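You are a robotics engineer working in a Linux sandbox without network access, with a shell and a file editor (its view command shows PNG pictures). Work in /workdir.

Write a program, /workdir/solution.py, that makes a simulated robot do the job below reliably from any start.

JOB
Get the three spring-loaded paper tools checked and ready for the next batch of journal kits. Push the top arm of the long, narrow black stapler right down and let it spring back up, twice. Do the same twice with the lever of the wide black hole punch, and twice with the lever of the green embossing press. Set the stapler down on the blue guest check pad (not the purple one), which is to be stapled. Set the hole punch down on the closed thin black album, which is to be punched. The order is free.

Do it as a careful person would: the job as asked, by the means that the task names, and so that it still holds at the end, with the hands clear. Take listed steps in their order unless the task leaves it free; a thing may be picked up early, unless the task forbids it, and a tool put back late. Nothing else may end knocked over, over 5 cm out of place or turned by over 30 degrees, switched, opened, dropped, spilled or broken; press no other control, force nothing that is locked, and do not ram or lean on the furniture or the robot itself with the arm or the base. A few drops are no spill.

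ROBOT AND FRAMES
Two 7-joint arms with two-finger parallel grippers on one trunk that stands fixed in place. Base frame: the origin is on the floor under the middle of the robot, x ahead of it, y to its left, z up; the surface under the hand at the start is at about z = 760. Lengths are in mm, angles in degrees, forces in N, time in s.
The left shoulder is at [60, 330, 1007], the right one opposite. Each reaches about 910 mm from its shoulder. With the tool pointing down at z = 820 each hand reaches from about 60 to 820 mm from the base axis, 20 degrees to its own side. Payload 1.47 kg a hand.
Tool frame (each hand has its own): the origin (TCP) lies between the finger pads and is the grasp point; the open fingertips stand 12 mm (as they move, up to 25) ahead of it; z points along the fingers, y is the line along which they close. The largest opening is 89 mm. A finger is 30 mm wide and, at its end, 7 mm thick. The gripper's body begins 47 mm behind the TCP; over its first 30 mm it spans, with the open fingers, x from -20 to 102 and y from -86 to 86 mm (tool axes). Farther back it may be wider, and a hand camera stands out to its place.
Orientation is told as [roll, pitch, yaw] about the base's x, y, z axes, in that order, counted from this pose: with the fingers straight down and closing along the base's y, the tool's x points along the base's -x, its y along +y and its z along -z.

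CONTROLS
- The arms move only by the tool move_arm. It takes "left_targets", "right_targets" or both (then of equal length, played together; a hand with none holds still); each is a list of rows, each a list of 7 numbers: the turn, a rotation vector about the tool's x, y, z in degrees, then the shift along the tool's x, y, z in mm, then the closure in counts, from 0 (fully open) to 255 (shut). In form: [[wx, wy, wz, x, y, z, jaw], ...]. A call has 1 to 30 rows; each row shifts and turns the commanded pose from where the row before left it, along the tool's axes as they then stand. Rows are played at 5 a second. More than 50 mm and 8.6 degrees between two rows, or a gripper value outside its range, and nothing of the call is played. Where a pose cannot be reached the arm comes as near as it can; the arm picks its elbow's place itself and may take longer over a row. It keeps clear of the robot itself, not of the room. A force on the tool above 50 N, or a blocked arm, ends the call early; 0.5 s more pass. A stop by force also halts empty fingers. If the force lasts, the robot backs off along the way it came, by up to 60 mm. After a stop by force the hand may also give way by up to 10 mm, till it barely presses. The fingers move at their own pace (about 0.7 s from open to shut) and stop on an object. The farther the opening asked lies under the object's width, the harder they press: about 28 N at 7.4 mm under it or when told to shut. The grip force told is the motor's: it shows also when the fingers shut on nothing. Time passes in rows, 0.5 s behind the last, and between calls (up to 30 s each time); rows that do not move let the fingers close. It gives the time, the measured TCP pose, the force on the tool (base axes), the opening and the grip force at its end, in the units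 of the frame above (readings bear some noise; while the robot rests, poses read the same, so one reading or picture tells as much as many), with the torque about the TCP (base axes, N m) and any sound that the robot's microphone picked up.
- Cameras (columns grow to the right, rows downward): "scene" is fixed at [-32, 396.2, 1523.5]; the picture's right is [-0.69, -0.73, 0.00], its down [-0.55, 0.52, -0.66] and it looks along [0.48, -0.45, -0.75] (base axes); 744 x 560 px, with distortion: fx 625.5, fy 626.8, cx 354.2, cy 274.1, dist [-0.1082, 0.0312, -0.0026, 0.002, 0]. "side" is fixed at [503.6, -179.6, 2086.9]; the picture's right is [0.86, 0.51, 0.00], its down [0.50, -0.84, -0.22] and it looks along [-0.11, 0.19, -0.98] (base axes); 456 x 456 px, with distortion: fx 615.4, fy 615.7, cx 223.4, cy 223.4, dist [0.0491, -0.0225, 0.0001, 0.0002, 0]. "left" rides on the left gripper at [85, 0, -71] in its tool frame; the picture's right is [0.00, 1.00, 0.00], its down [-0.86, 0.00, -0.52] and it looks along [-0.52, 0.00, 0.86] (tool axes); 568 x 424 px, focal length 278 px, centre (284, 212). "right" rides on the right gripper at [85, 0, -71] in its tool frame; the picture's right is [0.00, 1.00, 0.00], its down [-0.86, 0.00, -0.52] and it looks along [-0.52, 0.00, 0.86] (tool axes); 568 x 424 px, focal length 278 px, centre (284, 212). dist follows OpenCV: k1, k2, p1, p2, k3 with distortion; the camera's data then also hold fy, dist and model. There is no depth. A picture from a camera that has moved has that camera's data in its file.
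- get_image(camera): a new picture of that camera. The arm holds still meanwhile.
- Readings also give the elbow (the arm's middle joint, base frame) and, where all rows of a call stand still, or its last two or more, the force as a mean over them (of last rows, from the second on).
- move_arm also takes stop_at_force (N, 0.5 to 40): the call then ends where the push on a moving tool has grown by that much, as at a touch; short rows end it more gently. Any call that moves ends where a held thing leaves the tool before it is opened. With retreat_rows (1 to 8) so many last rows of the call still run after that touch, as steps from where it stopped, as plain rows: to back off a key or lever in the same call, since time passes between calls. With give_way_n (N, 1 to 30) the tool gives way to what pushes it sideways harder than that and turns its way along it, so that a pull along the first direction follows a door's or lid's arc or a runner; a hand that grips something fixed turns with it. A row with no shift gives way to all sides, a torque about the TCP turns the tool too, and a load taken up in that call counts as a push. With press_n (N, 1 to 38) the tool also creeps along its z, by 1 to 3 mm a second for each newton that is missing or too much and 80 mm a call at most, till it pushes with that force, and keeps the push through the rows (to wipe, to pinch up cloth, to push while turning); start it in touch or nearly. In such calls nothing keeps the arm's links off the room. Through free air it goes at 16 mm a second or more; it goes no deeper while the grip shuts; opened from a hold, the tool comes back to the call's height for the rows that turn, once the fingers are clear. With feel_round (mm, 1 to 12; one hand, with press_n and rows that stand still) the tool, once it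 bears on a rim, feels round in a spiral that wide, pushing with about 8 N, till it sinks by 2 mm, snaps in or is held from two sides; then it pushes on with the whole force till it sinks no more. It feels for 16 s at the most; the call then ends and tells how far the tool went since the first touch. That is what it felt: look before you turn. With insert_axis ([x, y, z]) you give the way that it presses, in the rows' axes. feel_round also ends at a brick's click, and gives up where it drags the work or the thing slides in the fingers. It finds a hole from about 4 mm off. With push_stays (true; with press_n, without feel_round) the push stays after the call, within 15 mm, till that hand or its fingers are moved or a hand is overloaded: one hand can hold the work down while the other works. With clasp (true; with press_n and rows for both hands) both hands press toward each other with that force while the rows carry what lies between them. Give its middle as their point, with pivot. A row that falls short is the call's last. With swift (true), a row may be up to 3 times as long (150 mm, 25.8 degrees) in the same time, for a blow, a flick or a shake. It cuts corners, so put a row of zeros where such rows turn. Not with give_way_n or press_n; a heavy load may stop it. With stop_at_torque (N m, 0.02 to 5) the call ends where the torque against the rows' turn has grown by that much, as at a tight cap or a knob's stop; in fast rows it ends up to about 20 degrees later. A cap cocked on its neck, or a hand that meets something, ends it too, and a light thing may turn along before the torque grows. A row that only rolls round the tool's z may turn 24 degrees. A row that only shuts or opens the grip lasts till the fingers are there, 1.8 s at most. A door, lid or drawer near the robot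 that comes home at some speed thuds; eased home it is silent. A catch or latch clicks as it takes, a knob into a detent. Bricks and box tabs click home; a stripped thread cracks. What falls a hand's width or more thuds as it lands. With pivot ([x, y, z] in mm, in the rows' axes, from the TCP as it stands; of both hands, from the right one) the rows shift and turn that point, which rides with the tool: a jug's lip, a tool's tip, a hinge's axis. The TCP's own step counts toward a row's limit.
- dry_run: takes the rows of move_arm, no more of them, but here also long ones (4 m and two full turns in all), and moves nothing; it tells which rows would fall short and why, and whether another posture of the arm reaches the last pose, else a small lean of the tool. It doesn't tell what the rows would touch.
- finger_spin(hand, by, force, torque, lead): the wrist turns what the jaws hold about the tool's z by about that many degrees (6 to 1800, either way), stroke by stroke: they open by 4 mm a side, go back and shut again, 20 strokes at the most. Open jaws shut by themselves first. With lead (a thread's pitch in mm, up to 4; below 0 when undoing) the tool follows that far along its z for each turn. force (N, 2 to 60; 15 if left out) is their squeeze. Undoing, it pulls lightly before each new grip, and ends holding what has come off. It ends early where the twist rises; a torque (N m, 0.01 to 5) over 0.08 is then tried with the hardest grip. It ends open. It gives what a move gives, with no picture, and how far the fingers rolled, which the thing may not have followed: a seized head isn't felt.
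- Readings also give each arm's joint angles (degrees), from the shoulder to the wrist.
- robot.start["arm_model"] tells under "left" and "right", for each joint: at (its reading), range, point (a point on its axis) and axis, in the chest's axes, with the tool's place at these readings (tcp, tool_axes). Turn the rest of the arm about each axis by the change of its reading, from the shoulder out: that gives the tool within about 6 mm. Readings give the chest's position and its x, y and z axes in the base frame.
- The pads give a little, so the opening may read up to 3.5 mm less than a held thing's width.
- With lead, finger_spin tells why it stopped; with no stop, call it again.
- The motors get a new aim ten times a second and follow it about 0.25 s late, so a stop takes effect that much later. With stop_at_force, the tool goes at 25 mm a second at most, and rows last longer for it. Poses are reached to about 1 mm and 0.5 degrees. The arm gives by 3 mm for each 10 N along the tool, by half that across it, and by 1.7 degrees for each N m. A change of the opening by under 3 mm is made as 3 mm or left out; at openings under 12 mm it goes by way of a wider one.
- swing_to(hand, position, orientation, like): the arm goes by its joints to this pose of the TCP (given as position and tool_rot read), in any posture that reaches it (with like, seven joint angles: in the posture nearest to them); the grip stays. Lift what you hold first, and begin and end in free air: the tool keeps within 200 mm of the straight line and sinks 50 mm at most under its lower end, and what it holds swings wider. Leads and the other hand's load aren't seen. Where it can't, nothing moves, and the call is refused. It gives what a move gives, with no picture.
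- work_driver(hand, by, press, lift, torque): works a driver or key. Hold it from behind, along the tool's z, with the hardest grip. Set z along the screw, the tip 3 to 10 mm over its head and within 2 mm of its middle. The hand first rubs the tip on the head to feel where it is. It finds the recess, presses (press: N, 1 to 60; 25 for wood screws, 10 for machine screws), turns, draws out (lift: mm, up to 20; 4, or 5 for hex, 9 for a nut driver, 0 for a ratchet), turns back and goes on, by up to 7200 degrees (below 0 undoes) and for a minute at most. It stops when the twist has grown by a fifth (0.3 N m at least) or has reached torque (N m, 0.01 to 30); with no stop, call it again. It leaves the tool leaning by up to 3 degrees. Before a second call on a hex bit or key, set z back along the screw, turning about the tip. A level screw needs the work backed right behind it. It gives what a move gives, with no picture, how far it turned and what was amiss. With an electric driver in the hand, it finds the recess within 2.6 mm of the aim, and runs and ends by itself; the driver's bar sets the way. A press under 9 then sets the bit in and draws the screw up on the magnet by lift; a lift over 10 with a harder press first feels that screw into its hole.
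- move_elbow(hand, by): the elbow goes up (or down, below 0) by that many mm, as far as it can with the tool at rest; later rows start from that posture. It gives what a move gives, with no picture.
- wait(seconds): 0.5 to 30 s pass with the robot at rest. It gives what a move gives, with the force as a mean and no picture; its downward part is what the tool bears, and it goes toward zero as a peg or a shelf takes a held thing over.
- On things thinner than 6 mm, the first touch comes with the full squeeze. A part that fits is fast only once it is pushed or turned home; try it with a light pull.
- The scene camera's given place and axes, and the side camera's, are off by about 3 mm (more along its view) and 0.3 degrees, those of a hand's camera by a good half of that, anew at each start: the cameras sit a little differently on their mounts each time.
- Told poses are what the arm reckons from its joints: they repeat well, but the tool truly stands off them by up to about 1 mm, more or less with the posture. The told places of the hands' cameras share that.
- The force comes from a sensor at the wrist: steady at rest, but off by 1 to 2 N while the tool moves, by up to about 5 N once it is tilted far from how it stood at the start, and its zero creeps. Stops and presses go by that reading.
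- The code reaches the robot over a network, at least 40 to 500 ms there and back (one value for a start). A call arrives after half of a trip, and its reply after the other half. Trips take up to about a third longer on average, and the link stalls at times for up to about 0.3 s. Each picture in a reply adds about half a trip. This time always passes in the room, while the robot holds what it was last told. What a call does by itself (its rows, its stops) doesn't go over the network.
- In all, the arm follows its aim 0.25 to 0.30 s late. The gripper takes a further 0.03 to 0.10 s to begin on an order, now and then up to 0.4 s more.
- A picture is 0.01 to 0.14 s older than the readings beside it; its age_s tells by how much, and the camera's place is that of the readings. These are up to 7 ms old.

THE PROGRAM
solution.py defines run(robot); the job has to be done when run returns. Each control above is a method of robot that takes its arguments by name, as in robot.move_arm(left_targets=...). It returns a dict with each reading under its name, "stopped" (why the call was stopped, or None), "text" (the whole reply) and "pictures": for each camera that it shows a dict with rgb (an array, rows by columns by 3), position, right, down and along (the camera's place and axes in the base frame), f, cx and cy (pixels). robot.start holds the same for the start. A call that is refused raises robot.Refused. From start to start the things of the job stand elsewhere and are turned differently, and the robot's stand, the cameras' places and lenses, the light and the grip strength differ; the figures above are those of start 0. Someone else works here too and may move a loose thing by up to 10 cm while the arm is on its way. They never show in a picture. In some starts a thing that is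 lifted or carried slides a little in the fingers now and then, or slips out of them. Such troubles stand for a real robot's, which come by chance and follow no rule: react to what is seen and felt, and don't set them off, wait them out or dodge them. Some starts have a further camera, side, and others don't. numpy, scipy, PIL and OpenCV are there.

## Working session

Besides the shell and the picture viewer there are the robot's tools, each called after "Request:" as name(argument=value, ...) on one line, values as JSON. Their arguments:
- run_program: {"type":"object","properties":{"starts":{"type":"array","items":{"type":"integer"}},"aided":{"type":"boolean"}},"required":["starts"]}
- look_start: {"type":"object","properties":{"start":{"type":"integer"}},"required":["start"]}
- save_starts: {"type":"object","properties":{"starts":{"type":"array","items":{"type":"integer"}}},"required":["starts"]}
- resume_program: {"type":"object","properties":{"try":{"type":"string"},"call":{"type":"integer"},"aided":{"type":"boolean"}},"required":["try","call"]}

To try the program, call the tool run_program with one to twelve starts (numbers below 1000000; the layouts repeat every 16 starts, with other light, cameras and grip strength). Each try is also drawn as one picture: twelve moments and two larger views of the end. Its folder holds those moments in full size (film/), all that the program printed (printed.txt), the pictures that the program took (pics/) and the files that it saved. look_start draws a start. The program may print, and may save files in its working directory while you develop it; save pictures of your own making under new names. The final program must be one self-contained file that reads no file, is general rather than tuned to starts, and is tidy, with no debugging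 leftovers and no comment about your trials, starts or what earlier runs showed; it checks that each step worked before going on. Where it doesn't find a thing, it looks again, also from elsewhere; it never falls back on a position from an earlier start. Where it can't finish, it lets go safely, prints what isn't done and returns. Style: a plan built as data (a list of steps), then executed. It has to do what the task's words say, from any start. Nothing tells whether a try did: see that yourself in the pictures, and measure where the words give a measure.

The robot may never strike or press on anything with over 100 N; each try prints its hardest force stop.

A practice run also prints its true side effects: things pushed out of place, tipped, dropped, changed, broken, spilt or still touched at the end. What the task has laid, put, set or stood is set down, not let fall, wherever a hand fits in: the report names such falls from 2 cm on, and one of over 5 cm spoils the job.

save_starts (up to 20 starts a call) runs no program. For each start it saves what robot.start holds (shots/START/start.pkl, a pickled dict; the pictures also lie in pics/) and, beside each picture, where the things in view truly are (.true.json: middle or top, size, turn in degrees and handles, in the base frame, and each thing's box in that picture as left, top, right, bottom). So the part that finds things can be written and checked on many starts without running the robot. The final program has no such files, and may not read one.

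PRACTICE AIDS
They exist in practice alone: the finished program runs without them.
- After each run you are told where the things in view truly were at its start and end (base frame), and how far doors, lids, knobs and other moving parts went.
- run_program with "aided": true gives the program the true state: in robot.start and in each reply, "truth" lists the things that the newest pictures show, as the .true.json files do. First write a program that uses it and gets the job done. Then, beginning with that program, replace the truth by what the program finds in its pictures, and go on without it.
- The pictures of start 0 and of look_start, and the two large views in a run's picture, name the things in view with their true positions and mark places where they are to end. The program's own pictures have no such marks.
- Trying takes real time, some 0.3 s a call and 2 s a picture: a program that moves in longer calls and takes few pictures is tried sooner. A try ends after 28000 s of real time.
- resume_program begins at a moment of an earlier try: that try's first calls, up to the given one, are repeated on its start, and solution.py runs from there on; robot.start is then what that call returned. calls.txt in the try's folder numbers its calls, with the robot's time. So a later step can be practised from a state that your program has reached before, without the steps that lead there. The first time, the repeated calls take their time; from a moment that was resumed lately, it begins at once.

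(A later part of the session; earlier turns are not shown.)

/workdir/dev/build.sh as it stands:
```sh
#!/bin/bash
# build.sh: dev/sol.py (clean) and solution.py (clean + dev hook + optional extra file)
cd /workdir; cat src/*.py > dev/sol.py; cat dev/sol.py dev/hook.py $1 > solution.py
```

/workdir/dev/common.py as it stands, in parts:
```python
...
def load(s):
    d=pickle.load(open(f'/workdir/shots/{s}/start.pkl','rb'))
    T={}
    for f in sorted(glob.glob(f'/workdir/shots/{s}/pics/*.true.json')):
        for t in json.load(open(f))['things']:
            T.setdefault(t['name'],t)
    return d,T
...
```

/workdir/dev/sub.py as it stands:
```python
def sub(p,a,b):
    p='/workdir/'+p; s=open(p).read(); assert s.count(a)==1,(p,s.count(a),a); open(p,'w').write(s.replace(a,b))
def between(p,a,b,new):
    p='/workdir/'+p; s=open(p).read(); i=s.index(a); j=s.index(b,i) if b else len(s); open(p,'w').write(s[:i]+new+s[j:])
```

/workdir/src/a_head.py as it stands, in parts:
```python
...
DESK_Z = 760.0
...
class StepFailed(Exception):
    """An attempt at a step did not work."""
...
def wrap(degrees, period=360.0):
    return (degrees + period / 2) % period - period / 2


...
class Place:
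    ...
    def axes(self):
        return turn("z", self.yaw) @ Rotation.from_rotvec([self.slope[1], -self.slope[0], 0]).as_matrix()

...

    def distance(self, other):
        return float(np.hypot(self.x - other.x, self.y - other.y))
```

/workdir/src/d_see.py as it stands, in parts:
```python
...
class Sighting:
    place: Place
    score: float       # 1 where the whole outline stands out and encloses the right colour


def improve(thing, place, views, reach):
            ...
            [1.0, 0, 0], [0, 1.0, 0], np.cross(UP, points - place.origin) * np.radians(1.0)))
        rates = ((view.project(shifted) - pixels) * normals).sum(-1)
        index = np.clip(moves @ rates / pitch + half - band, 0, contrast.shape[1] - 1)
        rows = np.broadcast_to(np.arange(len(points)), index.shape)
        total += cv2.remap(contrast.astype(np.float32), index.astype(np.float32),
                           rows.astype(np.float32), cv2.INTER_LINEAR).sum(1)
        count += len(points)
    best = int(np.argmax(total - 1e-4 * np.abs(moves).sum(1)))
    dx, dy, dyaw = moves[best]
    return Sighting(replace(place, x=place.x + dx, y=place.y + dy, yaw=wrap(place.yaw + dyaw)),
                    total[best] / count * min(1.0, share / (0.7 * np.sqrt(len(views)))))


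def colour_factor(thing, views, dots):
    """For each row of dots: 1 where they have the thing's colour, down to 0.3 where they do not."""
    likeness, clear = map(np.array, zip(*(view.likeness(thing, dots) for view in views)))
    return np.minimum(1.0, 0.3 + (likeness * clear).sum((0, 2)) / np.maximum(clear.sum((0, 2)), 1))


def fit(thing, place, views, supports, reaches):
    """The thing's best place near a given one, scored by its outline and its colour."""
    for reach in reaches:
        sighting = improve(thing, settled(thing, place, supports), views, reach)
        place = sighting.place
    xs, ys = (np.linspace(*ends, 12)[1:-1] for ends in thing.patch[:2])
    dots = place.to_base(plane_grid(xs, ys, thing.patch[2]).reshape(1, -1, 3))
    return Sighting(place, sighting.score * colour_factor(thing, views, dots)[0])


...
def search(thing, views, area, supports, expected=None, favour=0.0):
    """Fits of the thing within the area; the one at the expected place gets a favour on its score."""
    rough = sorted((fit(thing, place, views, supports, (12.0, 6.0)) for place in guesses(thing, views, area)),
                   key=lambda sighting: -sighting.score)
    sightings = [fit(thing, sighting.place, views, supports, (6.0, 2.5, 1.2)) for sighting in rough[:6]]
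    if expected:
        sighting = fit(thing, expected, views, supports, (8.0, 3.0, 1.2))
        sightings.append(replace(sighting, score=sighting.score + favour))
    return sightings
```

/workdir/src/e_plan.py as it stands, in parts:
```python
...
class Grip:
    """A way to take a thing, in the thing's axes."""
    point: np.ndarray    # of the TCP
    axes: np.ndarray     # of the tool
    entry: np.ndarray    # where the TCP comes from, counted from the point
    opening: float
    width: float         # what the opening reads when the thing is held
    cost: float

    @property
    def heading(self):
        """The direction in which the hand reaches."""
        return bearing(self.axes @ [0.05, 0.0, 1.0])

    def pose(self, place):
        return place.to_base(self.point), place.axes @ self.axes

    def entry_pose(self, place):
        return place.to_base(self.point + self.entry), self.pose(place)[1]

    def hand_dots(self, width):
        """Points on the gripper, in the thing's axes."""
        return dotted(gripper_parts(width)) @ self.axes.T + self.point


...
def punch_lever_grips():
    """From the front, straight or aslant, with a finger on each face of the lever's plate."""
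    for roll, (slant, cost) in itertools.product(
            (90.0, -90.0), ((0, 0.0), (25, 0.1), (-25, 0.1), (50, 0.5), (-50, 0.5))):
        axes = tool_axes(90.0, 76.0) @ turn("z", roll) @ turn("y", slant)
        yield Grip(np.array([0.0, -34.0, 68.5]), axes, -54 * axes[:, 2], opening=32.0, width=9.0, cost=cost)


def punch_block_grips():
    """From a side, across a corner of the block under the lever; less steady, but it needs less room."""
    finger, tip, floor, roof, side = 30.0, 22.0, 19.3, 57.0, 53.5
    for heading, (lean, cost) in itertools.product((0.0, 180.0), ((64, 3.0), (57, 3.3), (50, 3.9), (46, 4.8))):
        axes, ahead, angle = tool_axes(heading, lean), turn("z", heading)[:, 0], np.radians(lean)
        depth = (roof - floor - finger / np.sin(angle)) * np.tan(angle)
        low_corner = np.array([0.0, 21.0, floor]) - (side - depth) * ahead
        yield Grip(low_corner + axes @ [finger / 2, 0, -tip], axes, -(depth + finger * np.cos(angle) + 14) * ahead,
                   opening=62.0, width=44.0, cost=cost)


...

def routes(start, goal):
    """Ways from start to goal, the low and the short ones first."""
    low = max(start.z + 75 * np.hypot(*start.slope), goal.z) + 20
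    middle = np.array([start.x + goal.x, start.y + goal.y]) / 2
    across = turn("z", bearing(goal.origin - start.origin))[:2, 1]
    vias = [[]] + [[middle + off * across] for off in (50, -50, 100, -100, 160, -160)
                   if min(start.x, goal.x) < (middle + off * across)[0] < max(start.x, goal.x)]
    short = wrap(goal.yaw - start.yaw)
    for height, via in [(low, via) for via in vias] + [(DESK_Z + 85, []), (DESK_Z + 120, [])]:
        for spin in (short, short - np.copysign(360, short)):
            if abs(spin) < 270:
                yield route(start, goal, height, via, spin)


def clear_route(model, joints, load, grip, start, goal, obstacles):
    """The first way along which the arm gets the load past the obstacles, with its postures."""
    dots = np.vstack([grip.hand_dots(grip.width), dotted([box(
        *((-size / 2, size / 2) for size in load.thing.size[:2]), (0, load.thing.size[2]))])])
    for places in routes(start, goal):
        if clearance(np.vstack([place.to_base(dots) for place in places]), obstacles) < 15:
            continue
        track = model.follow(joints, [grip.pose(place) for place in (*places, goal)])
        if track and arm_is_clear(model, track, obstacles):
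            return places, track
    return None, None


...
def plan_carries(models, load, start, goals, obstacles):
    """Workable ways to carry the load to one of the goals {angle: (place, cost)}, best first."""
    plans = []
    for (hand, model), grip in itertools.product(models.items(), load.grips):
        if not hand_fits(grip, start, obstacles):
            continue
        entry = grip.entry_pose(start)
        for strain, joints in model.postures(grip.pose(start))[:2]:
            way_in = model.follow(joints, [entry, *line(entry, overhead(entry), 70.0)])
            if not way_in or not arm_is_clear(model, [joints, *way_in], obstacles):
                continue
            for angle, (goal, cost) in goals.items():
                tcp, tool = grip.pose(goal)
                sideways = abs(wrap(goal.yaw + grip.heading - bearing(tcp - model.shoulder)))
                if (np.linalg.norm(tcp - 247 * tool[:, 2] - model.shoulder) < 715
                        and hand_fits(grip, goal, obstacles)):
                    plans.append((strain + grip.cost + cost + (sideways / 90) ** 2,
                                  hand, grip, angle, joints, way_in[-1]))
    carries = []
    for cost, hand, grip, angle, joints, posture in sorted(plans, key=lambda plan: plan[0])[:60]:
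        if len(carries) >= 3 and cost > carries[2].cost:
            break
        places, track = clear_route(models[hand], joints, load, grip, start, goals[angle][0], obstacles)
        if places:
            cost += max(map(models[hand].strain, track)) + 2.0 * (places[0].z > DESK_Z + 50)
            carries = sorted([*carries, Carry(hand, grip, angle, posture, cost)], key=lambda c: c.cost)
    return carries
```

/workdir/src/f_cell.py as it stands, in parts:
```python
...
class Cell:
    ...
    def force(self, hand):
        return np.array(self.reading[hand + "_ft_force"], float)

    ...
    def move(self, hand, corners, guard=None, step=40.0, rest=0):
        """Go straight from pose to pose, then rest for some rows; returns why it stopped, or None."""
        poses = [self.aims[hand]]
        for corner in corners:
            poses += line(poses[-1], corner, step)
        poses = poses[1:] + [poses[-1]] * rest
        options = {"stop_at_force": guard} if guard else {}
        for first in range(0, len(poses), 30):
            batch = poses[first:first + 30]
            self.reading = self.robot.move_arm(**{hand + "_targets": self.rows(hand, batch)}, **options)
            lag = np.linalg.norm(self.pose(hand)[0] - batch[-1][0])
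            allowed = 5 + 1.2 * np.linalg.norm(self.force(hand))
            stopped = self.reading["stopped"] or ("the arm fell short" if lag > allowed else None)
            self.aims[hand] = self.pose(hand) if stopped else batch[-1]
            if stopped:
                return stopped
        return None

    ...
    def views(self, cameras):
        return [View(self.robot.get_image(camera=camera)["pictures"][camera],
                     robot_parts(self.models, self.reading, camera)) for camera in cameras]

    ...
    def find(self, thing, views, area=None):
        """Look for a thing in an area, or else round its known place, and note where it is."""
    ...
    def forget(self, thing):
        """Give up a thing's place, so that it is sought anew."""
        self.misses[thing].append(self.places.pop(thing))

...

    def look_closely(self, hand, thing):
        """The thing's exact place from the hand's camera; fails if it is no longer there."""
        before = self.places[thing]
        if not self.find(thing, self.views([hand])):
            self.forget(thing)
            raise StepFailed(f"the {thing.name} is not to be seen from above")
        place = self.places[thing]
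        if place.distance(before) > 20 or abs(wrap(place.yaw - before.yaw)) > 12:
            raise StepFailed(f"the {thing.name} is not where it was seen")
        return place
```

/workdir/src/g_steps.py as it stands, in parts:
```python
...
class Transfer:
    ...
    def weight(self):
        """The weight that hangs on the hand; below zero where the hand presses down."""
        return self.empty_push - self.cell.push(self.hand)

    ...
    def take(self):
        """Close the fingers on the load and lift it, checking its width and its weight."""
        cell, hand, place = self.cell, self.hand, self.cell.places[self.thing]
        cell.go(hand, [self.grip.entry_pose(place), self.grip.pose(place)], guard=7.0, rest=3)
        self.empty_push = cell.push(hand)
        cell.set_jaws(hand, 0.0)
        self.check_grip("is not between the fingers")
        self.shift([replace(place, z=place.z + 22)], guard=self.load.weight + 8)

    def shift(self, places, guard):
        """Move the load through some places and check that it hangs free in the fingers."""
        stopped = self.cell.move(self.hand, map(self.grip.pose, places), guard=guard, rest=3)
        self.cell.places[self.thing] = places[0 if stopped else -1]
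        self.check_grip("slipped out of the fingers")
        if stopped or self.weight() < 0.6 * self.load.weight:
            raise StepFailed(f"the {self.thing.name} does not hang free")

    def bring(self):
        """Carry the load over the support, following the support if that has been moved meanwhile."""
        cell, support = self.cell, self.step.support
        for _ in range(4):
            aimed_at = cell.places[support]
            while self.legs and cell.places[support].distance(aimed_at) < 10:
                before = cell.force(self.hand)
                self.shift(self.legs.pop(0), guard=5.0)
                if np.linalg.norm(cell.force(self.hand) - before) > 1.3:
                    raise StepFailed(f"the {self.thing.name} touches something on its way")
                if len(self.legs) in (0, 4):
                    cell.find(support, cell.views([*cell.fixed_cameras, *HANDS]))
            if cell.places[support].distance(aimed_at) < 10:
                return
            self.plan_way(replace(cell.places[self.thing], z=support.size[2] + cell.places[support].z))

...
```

View /workdir/view/a.png

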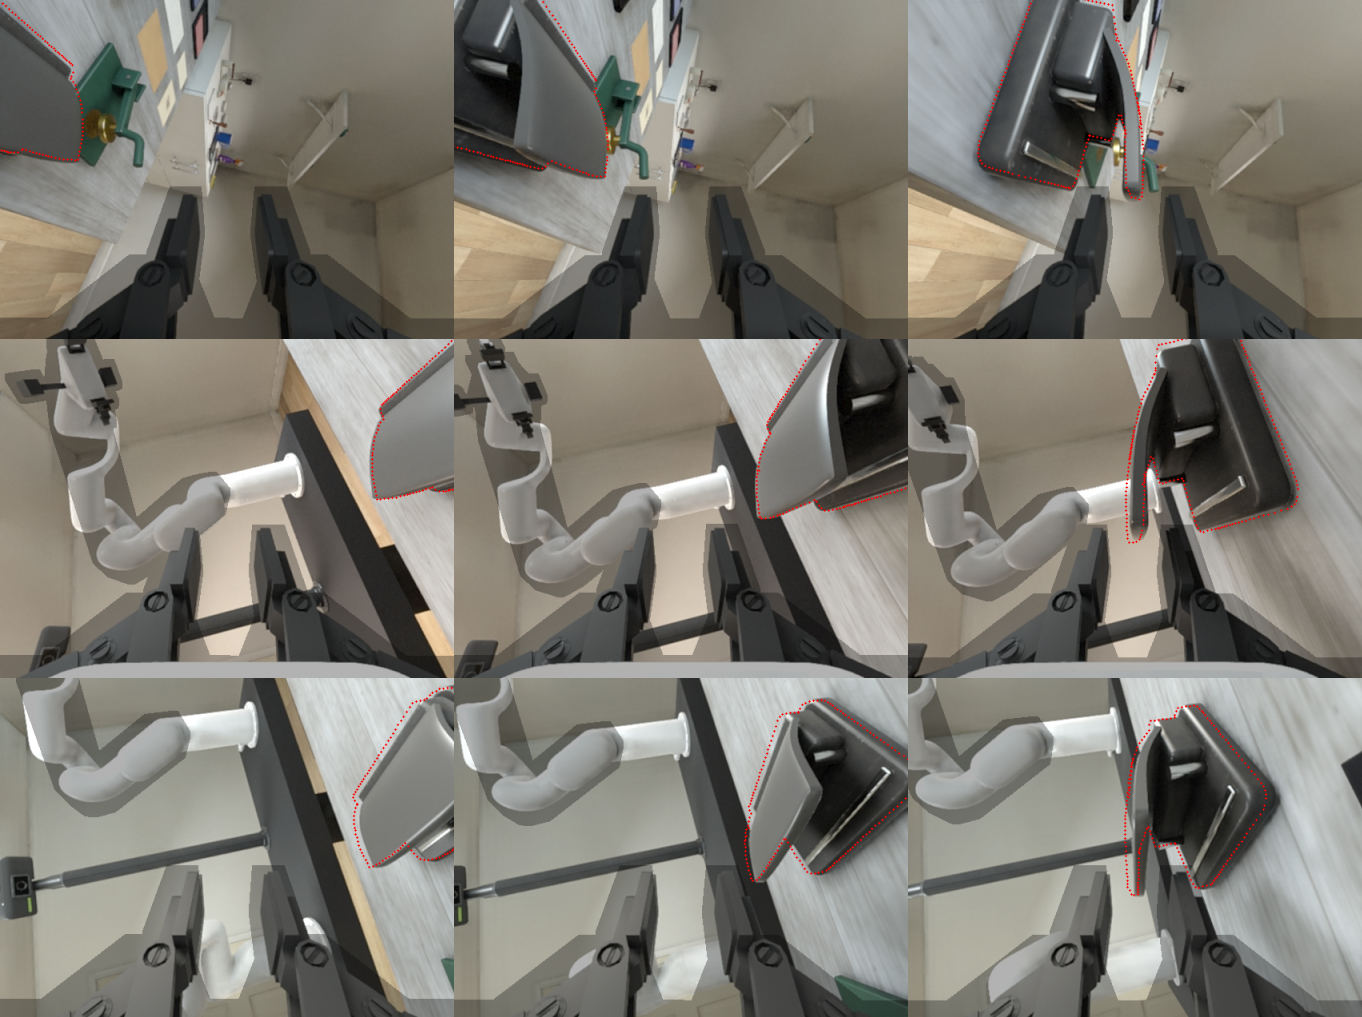

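```bash
cd /workdir/dev; python - <<'E'
from sub import *
sub('src/d_see.py','''    score: float       # 1 where the whole outline stands out and encloses the right colour
''','''    score: float       # 1 where the whole outline stands out and encloses the right colour
    in_view: float     # the factor by which the score is lowered for hidden parts of the outline
''')
sub('src/d_see.py','''    dx, dy, dyaw = moves[best]
    return Sighting(replace(place, x=place.x + dx, y=place.y + dy, yaw=wrap(place.yaw + dyaw)),
                    total[best] / count * min(1.0, share / (0.7 * np.sqrt(len(views)))))
''','''    in_view = min(1.0, share / (0.7 * np.sqrt(len(views))))
    return Sighting(place.moved(*moves[best]), total[best] / count * in_view, in_view)
''')
sub('src/d_see.py','''    return Sighting(place, sighting.score * colour_factor(thing, views, dots)[0])''','''    return replace(sighting, score=sighting.score * colour_factor(thing, views, dots)[0])''')
sub('src/d_see.py','score=sighting.score + favour))','score=sighting.score / max(sighting.in_view, 0.5) + favour))')
sub('src/a_head.py','''    def distance(self, other):''','''    def moved(self, x, y, yaw):
        return replace(self, x=self.x + x, y=self.y + y, yaw=wrap(self.yaw + yaw))

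    def distance(self, other):''')
between('src/f_cell.py','    def look_closely(',None,'''    def look_closely(self, hand, thing):
        """Check a thing's place with the hand's camera; the steeper it looks, the more it corrects."""
        before, (view,) = self.places[thing], self.views([hand])
        if not self.find(thing, [view]):
            self.forget(thing)
            raise StepFailed(f"the {thing.name} is not to be seen from nearby")
        seen = self.places[thing]
        change = np.array([seen.x - before.x, seen.y - before.y, wrap(seen.yaw - before.yaw)])
        if seen.distance(before) > 20 or abs(change[2]) > 12:
            raise StepFailed(f"the {thing.name} is not where it was seen")
        self.places[thing] = before.moved(*change * view.axes[2, 2] ** 2)
        return self.places[thing]


''')
sub('src/e_plan.py','np.array([0.0, -34.0, 68.5])','np.array([0.0, -36.0, 69.0])')
sub('src/e_plan.py','-54 * axes[:, 2]','-52 * axes[:, 2]')
sub('src/g_steps.py','''                if np.linalg.norm(cell.force(self.hand) - before) > 1.3:
                    raise StepFailed(f"the {self.thing.name} touches something on its way")
''','''                change = cell.force(self.hand) - before
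                if np.linalg.norm(change) > 1.3:
                    raise StepFailed(f"the {self.thing.name} touches something on its way")
                self.empty_push += change[2]      # the sensor's zero creeps
''')
sub('src/g_steps.py','''        self.shift([replace(place, z=place.z + 22)], guard=self.load.weight + 8)
''','''        self.shift([replace(place, z=place.z + 22)], guard=self.load.weight + 8)
        if self.weight() < 0.6 * self.load.weight:
            raise StepFailed(f"the weight of the {self.thing.name} is not felt")
''')
sub('src/g_steps.py','''        if stopped or self.weight() < 0.6 * self.load.weight:
            raise StepFailed(f"the {self.thing.name} does not hang free")''','''        if stopped:
            raise StepFailed(f"the {self.thing.name} does not hang free")''')
E
cd ..; dev/build.sh; cat dev/bench.py
```

```text
"""bench.py KIND THING... : replays logged searches against the truth. KIND: survey|again|close ; env G=1 -> guesses only; R=regex of runs"""
import sys,time,re; sys.path.insert(0,'/workdir/dev')
from common import *
import sol
from sol import *
RUNS=sorted(os.path.basename(os.path.dirname(f)) for f in glob.glob('/workdir/runs/*/log.pkl'))
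RUNS=[r for r in RUNS if not r.startswith('007') and re.search(os.environ.get('R',''),r)]
def text(r):
    f=f'/workdir/runs/{r}/dev.txt'
    return open(f if os.path.exists(f) else f'/workdir/runs/{r}/printed.txt').read()
def judge(th,res,t):
    good=lambda q:q.place.distance(t)<10 and abs(wrap(q.place.yaw-t.yaw,th.period))<8
    g=max([q for q in res if good(q)],key=lambda q:q.score,default=None)
    near=max([q.score for q in res if not good(q) and q.place.distance(t)<50]+[0]); far=max([q.score for q in res if q.place.distance(t)>=50]+[0])
    return (g.score if g else 0,near,far,g.place.distance(t) if g else 0,abs(wrap(g.place.yaw-t.yaw,th.period)) if g else 0)
def sup(th,T): return {} if th in SUPPORTS else {o:replace(T[o.name],z=760+o.rests_at) for o in SUPPORTS if o.name in T}
def cases(kind,th):
    for i,r in enumerate(RUNS):
        get,n=run_log(r); seen=set()
        for k,v in re.findall(r'see#(\d+) '+th.name[:9]+r' v(\d+) ',text(r)):
            k,v=int(k),int(v)
            what='close' if v==1 else 'survey' if k<=6 else 'again' if v<=4 else None
            if what!=kind or k in seen: continue
            G=[get(j) for j in range(k-v+1,k+1)]; T=G[-1][2]
            if th.name not in T: continue
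            key=tuple(round(T[o.name].x/20) for o in (PUNCH,STAPLER,th) if o.name in T)
            if kind=='again' and key in seen: continue
            if os.environ.get('ON') and T[th.name].z<766: continue
            seen|={k,key}
            views=[g[0] for g in G if i%2 or g[3]!='side']
            others=THINGS[:THINGS.index(th)] if kind=='survey' else THINGS
            cov=[p for o in others if o not in (th,*SUPPORTS) and o.name in T for p in o.parts(T[o.name])]
            if ALBUM in sup(th,T): views=[v.against(ALBUM.parts(sup(th,T)[ALBUM])) for v in views]
            t=T[th.name]
            yield f"{r.replace('_start','s')}#{k}",[v.without(cov) for v in views],th.area if kind=='survey' else [(m-130+o,m+130+o) for m,o in ((t.x,37),(t.y,-21))],sup(th,T),t
if __name__=='__main__':
    for name in sys.argv[2:]:
        th=getattr(sol,name); R=[]; spent=0
        for tag,views,area,s,t in cases(sys.argv[1],th):
            t0=time.time()
            if os.environ.get('G'):
                gs=guesses(th,views,area,40); ok=[i for i,g in enumerate(gs) if g.distance(t)<18 and abs(wrap(g.yaw-t.yaw,th.period))<16]
                R.append((tag,ok[0] if ok else 99,gs[ok[0]].distance(t) if ok else 0))
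            else: R.append((tag,)+judge(th,search(th,views,area,s),t))
            spent+=time.time()-t0
        A=np.array([x[1:] for x in R])
        if os.environ.get('G'):
            print(name,len(R),'ranks',np.bincount(A[:,0].astype(int).clip(0,10)),'err %.1f'%A[:,1].mean(),'%.2fs'%(spent/len(R)),[(R[i][0],R[i][1]) for i in np.argsort(-A[:,0])[:4]],flush=True); continue
        ratio=A[:,0]/np.maximum(np.maximum(A[:,1],A[:,2]),.05)
        print(name,len(R),'true min/mean %.2f %.2f | near max %.2f far max %.2f | ratio min/10%%/med %.2f %.2f %.2f | err mean/max %.1f %.1f ang %.1f %.1f'%(A[:,0].min(),A[:,0].mean(),A[:,1].max(),A[:,2].max(),ratio.min(),np.percentile(ratio,10),np.median(ratio),A[:,3].mean(),A[:,3].max(),A[:,4].mean(),A[:,4].max()),'%.1fs'%(spent/len(R)))
        print('   worst:',' '.join('%s %.2f/%.2f/%.2f'%(R[i][0],*A[i,:3]) for i in np.argsort(ratio)[:4]),flush=True)
```

```bash
cd /workdir
OMP_NUM_THREADS=1 timeout 570 python dev/t_rand.py $(seq 0 69) > dev/rand1.txt; sort -k2 -n -r dev/rand1.txt | head -24; wc -l dev/rand1.txt; grep -c w44 dev/rand1.txt
```

```text
  7   5.3 (  5.3) P l w44 h 180 l 57 a  90 c5.2 | S l w34 h  -0 l 25 a  90 c0.1    em 585,-180,-90 bl 760,105,-126 bl 888,-78,54 ho 597,-44,116 st 621,260,-71
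 13   4.8 (  4.8) P r w44 h 180 l 50 a 180 c4.3 | S l w34 h  -0 l 40 a  90 c0.5    em 585,-130,-90 bl 830,153,-126 bl 894,-26,14 ho 607,174,-179 st 643,475,-77
 30   4.7 (  4.7) S l w34 h 180 l 25 a -90 c0.2 | P l w 9 h 119 l 77 a 165 c4.5    em 385,-280,-90 bl 630,3,-126 bl 576,-134,88 ho 292,125,-117 st 427,299,48
  2   4.6 (  4.6) S l w34 h 180 l 40 a -90 c0.9 | P l w44 h  -0 l 64 a 270 c3.6    em 585,-280,-90 bl 830,3,-126 bl 776,-134,88 ho 588,-120,36 st 574,35,-160
 44   4.3 (  4.3) S l w34 h  -0 l 40 a  90 c1.2 | P r w 9 h 119 l 77 a  75 c3.1    em 577,-346,-90 bl 780,-47,-126 bl 868,-215,169 ho 554,2,-173 st 572,248,9
 39   4.3 (  4.3) P l w44 h  -0 l 64 a 270 c3.8 | S l w34 h  -0 l 40 a  90 c0.5    em 585,-230,-90 bl 830,53,-126 bl 776,-84,88 ho 490,-11,29 st 620,108,-98
 10   4.2 (  4.2) S l w34 h 180 l 25 a -90 c0.2 | P r w44 h  -0 l 64 a 270 c4.1    em 535,-130,-90 bl 780,153,-126 bl 726,16,88 ho 540,46,5 st 499,351,123
 20   4.1 (  4.1) S l w34 h  -0 l 40 a  90 c0.8 | P r w 9 h  67 l 77 a 270 c3.3    em 585,-280,-90 bl 830,3,-126 bl 776,-134,88 ho 518,-121,-12 st 587,186,-132
 33   3.9 (103.5) P r w 9 h 113 l 77 a 150 c3.5 | S l w34 h 180 l 40 a -90 c0.4    em 585,-230,-90 bl 830,53,-126 bl 893,-143,95 ho 538,70,-154 st 649,155,156
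 37   3.7 (  4.6) P l w 9 h  67 l 77 a 180 c3.6 | S l w34 h 180 l 25 a -90 c0.2    em 385,-180,-90 bl 630,103,-126 bl 687,-94,59 ho 273,187,-140 st 324,422,-42
 32   3.5 (  3.5) S l w34 h 180 l 52 a -90 c1.4 | P r w 9 h  87 l 76 a 165 c2.1    em 585,-330,-90 bl 830,-47,-126 bl 911,-215,99 ho 530,-153,-165 st 595,100,146
 38   3.3 (  3.3) P l w 9 h  42 l 81 a 180 c3.2 | S l w34 h 180 l 25 a -90 c0.1    em 435,-230,-90 bl 680,53,-126 bl 720,-116,94 ho 377,17,-102 st 478,227,45
 52   3.2 (  3.5) P l w 9 h 119 l 77 a  90 c2.5 | S l w34 h 180 l 40 a -90 c0.6    em 585,-180,-90 bl 830,103,-126 bl 844,-94,99 ho 610,64,-174 st 601,465,143
 18   3.2 (  3.2) S l w34 h  -0 l 40 a  90 c1.1 | P r w 9 h  42 l 81 a 180 c2.1    em 499,-247,-90 bl 830,3,-126 bl 776,-134,88 ho 604,-109,-45 st 575,205,18
 53   2.9 (  3.7) P r w 9 h 144 l 81 a 180 c1.5 | S l w34 h 180 l 40 a -90 c1.4    em 535,-330,-90 bl 780,-47,-126 bl 858,-195,14 ho 537,-92,-151 st 424,180,140
 14   2.9 (  5.6) S l w34 h 180 l  0 a -90 c1.7 | P l w 9 h  36 l 81 a 180 c1.2    em 385,-130,-90 bl 630,153,-126 bl 681,-16,91 ho 303,184,170 st 327,308,141
 27   2.6 (  3.0) S l w34 h  -0 l 25 a  90 c0.1 | P l w 9 h 119 l 77 a 105 c2.5    em 337,-164,-90 bl 630,103,-126 bl 576,-34,88 ho 288,44,155 st 420,113,-108
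  4   2.5 (  2.5) S l w34 h  -0 l 25 a  90 c0.1 | P l w 9 h  67 l 77 a 195 c2.4    em 535,-130,-90 bl 780,153,-126 bl 726,16,88 ho 551,136,-25 st 570,475,-47
 28   2.4 (  2.6) S l w34 h  -0 l 25 a  90 c0.2 | P l w 9 h 119 l 77 a 195 c2.3    em 535,-130,-90 bl 780,153,-126 bl 836,-42,9 ho 468,246,162 st 521,411,-61
 55   2.3 (  2.3) S l w34 h 180 l 40 a -90 c0.5 | P l w 9 h 144 l 81 a  90 c1.7    em 585,-130,-90 bl 830,153,-126 bl 776,16,88 ho 519,27,170 st 544,301,173
 29   2.3 (  2.5) S l w34 h  -0 l 52 a  90 c1.5 | P r w 9 h  61 l 77 a 180 c0.8    em 585,-330,-90 bl 830,-47,-126 bl 776,-184,88 ho 601,-176,-133 st 474,86,-43
 23   2.3 (  2.3) S l w34 h  -0 l  0 a  90 c0.9 | P l w 9 h 138 l 81 a  90 c1.4    em 385,-180,-90 bl 630,103,-126 bl 578,-86,118 ho 394,10,-102 st 348,258,-31
  3   2.2 (  5.0) S l w34 h  -0 l 52 a  90 c1.3 | P r w 9 h  87 l 76 a 180 c0.9    em 585,-330,-90 bl 830,-47,-126 bl 776,-184,88 ho 586,-35,-146 st 552,113,-122
 50   2.1 (  4.2) P r w 9 h  36 l 81 a   0 c2.0 | S l w34 h 180 l 25 a -90 c0.1    em 535,-180,-90 bl 780,103,-126 bl 786,-39,22 ho 596,147,66 st 427,167,39
60 dev/rand1.txt
5
```

```bash
cd /workdir/dev; python - <<'E'
from sub import *
sub('src/e_plan.py','''    cost: float

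    @property
    def heading''','''    cost: float
    droop: float = 0.0   # how far the thing's far end may sink in this grip

    @property
    def heading''')
sub('src/e_plan.py','opening=62.0, width=44.0, cost=cost)','opening=62.0, width=44.0, cost=cost, droop=8.0)')
sub('src/e_plan.py','''def routes(start, goal):
    """Ways from start to goal, the low and the short ones first."""
    low = max(start.z + 75 * np.hypot(*start.slope), goal.z) + 20
''','''def routes(start, goal, gap):
    """Ways from start to goal that keep a gap above both, the low and the short ones first."""
    low = max(start.z + 75 * np.hypot(*start.slope), goal.z) + gap
''')
sub('src/e_plan.py','for places in routes(start, goal):','for places in routes(start, goal, 20 + grip.droop):')
sub('src/e_plan.py','(places[0].z > DESK_Z + 50)','(places[0].z > DESK_Z + 65)')
E
cd ..; dev/build.sh
```

```text
(no output)
```

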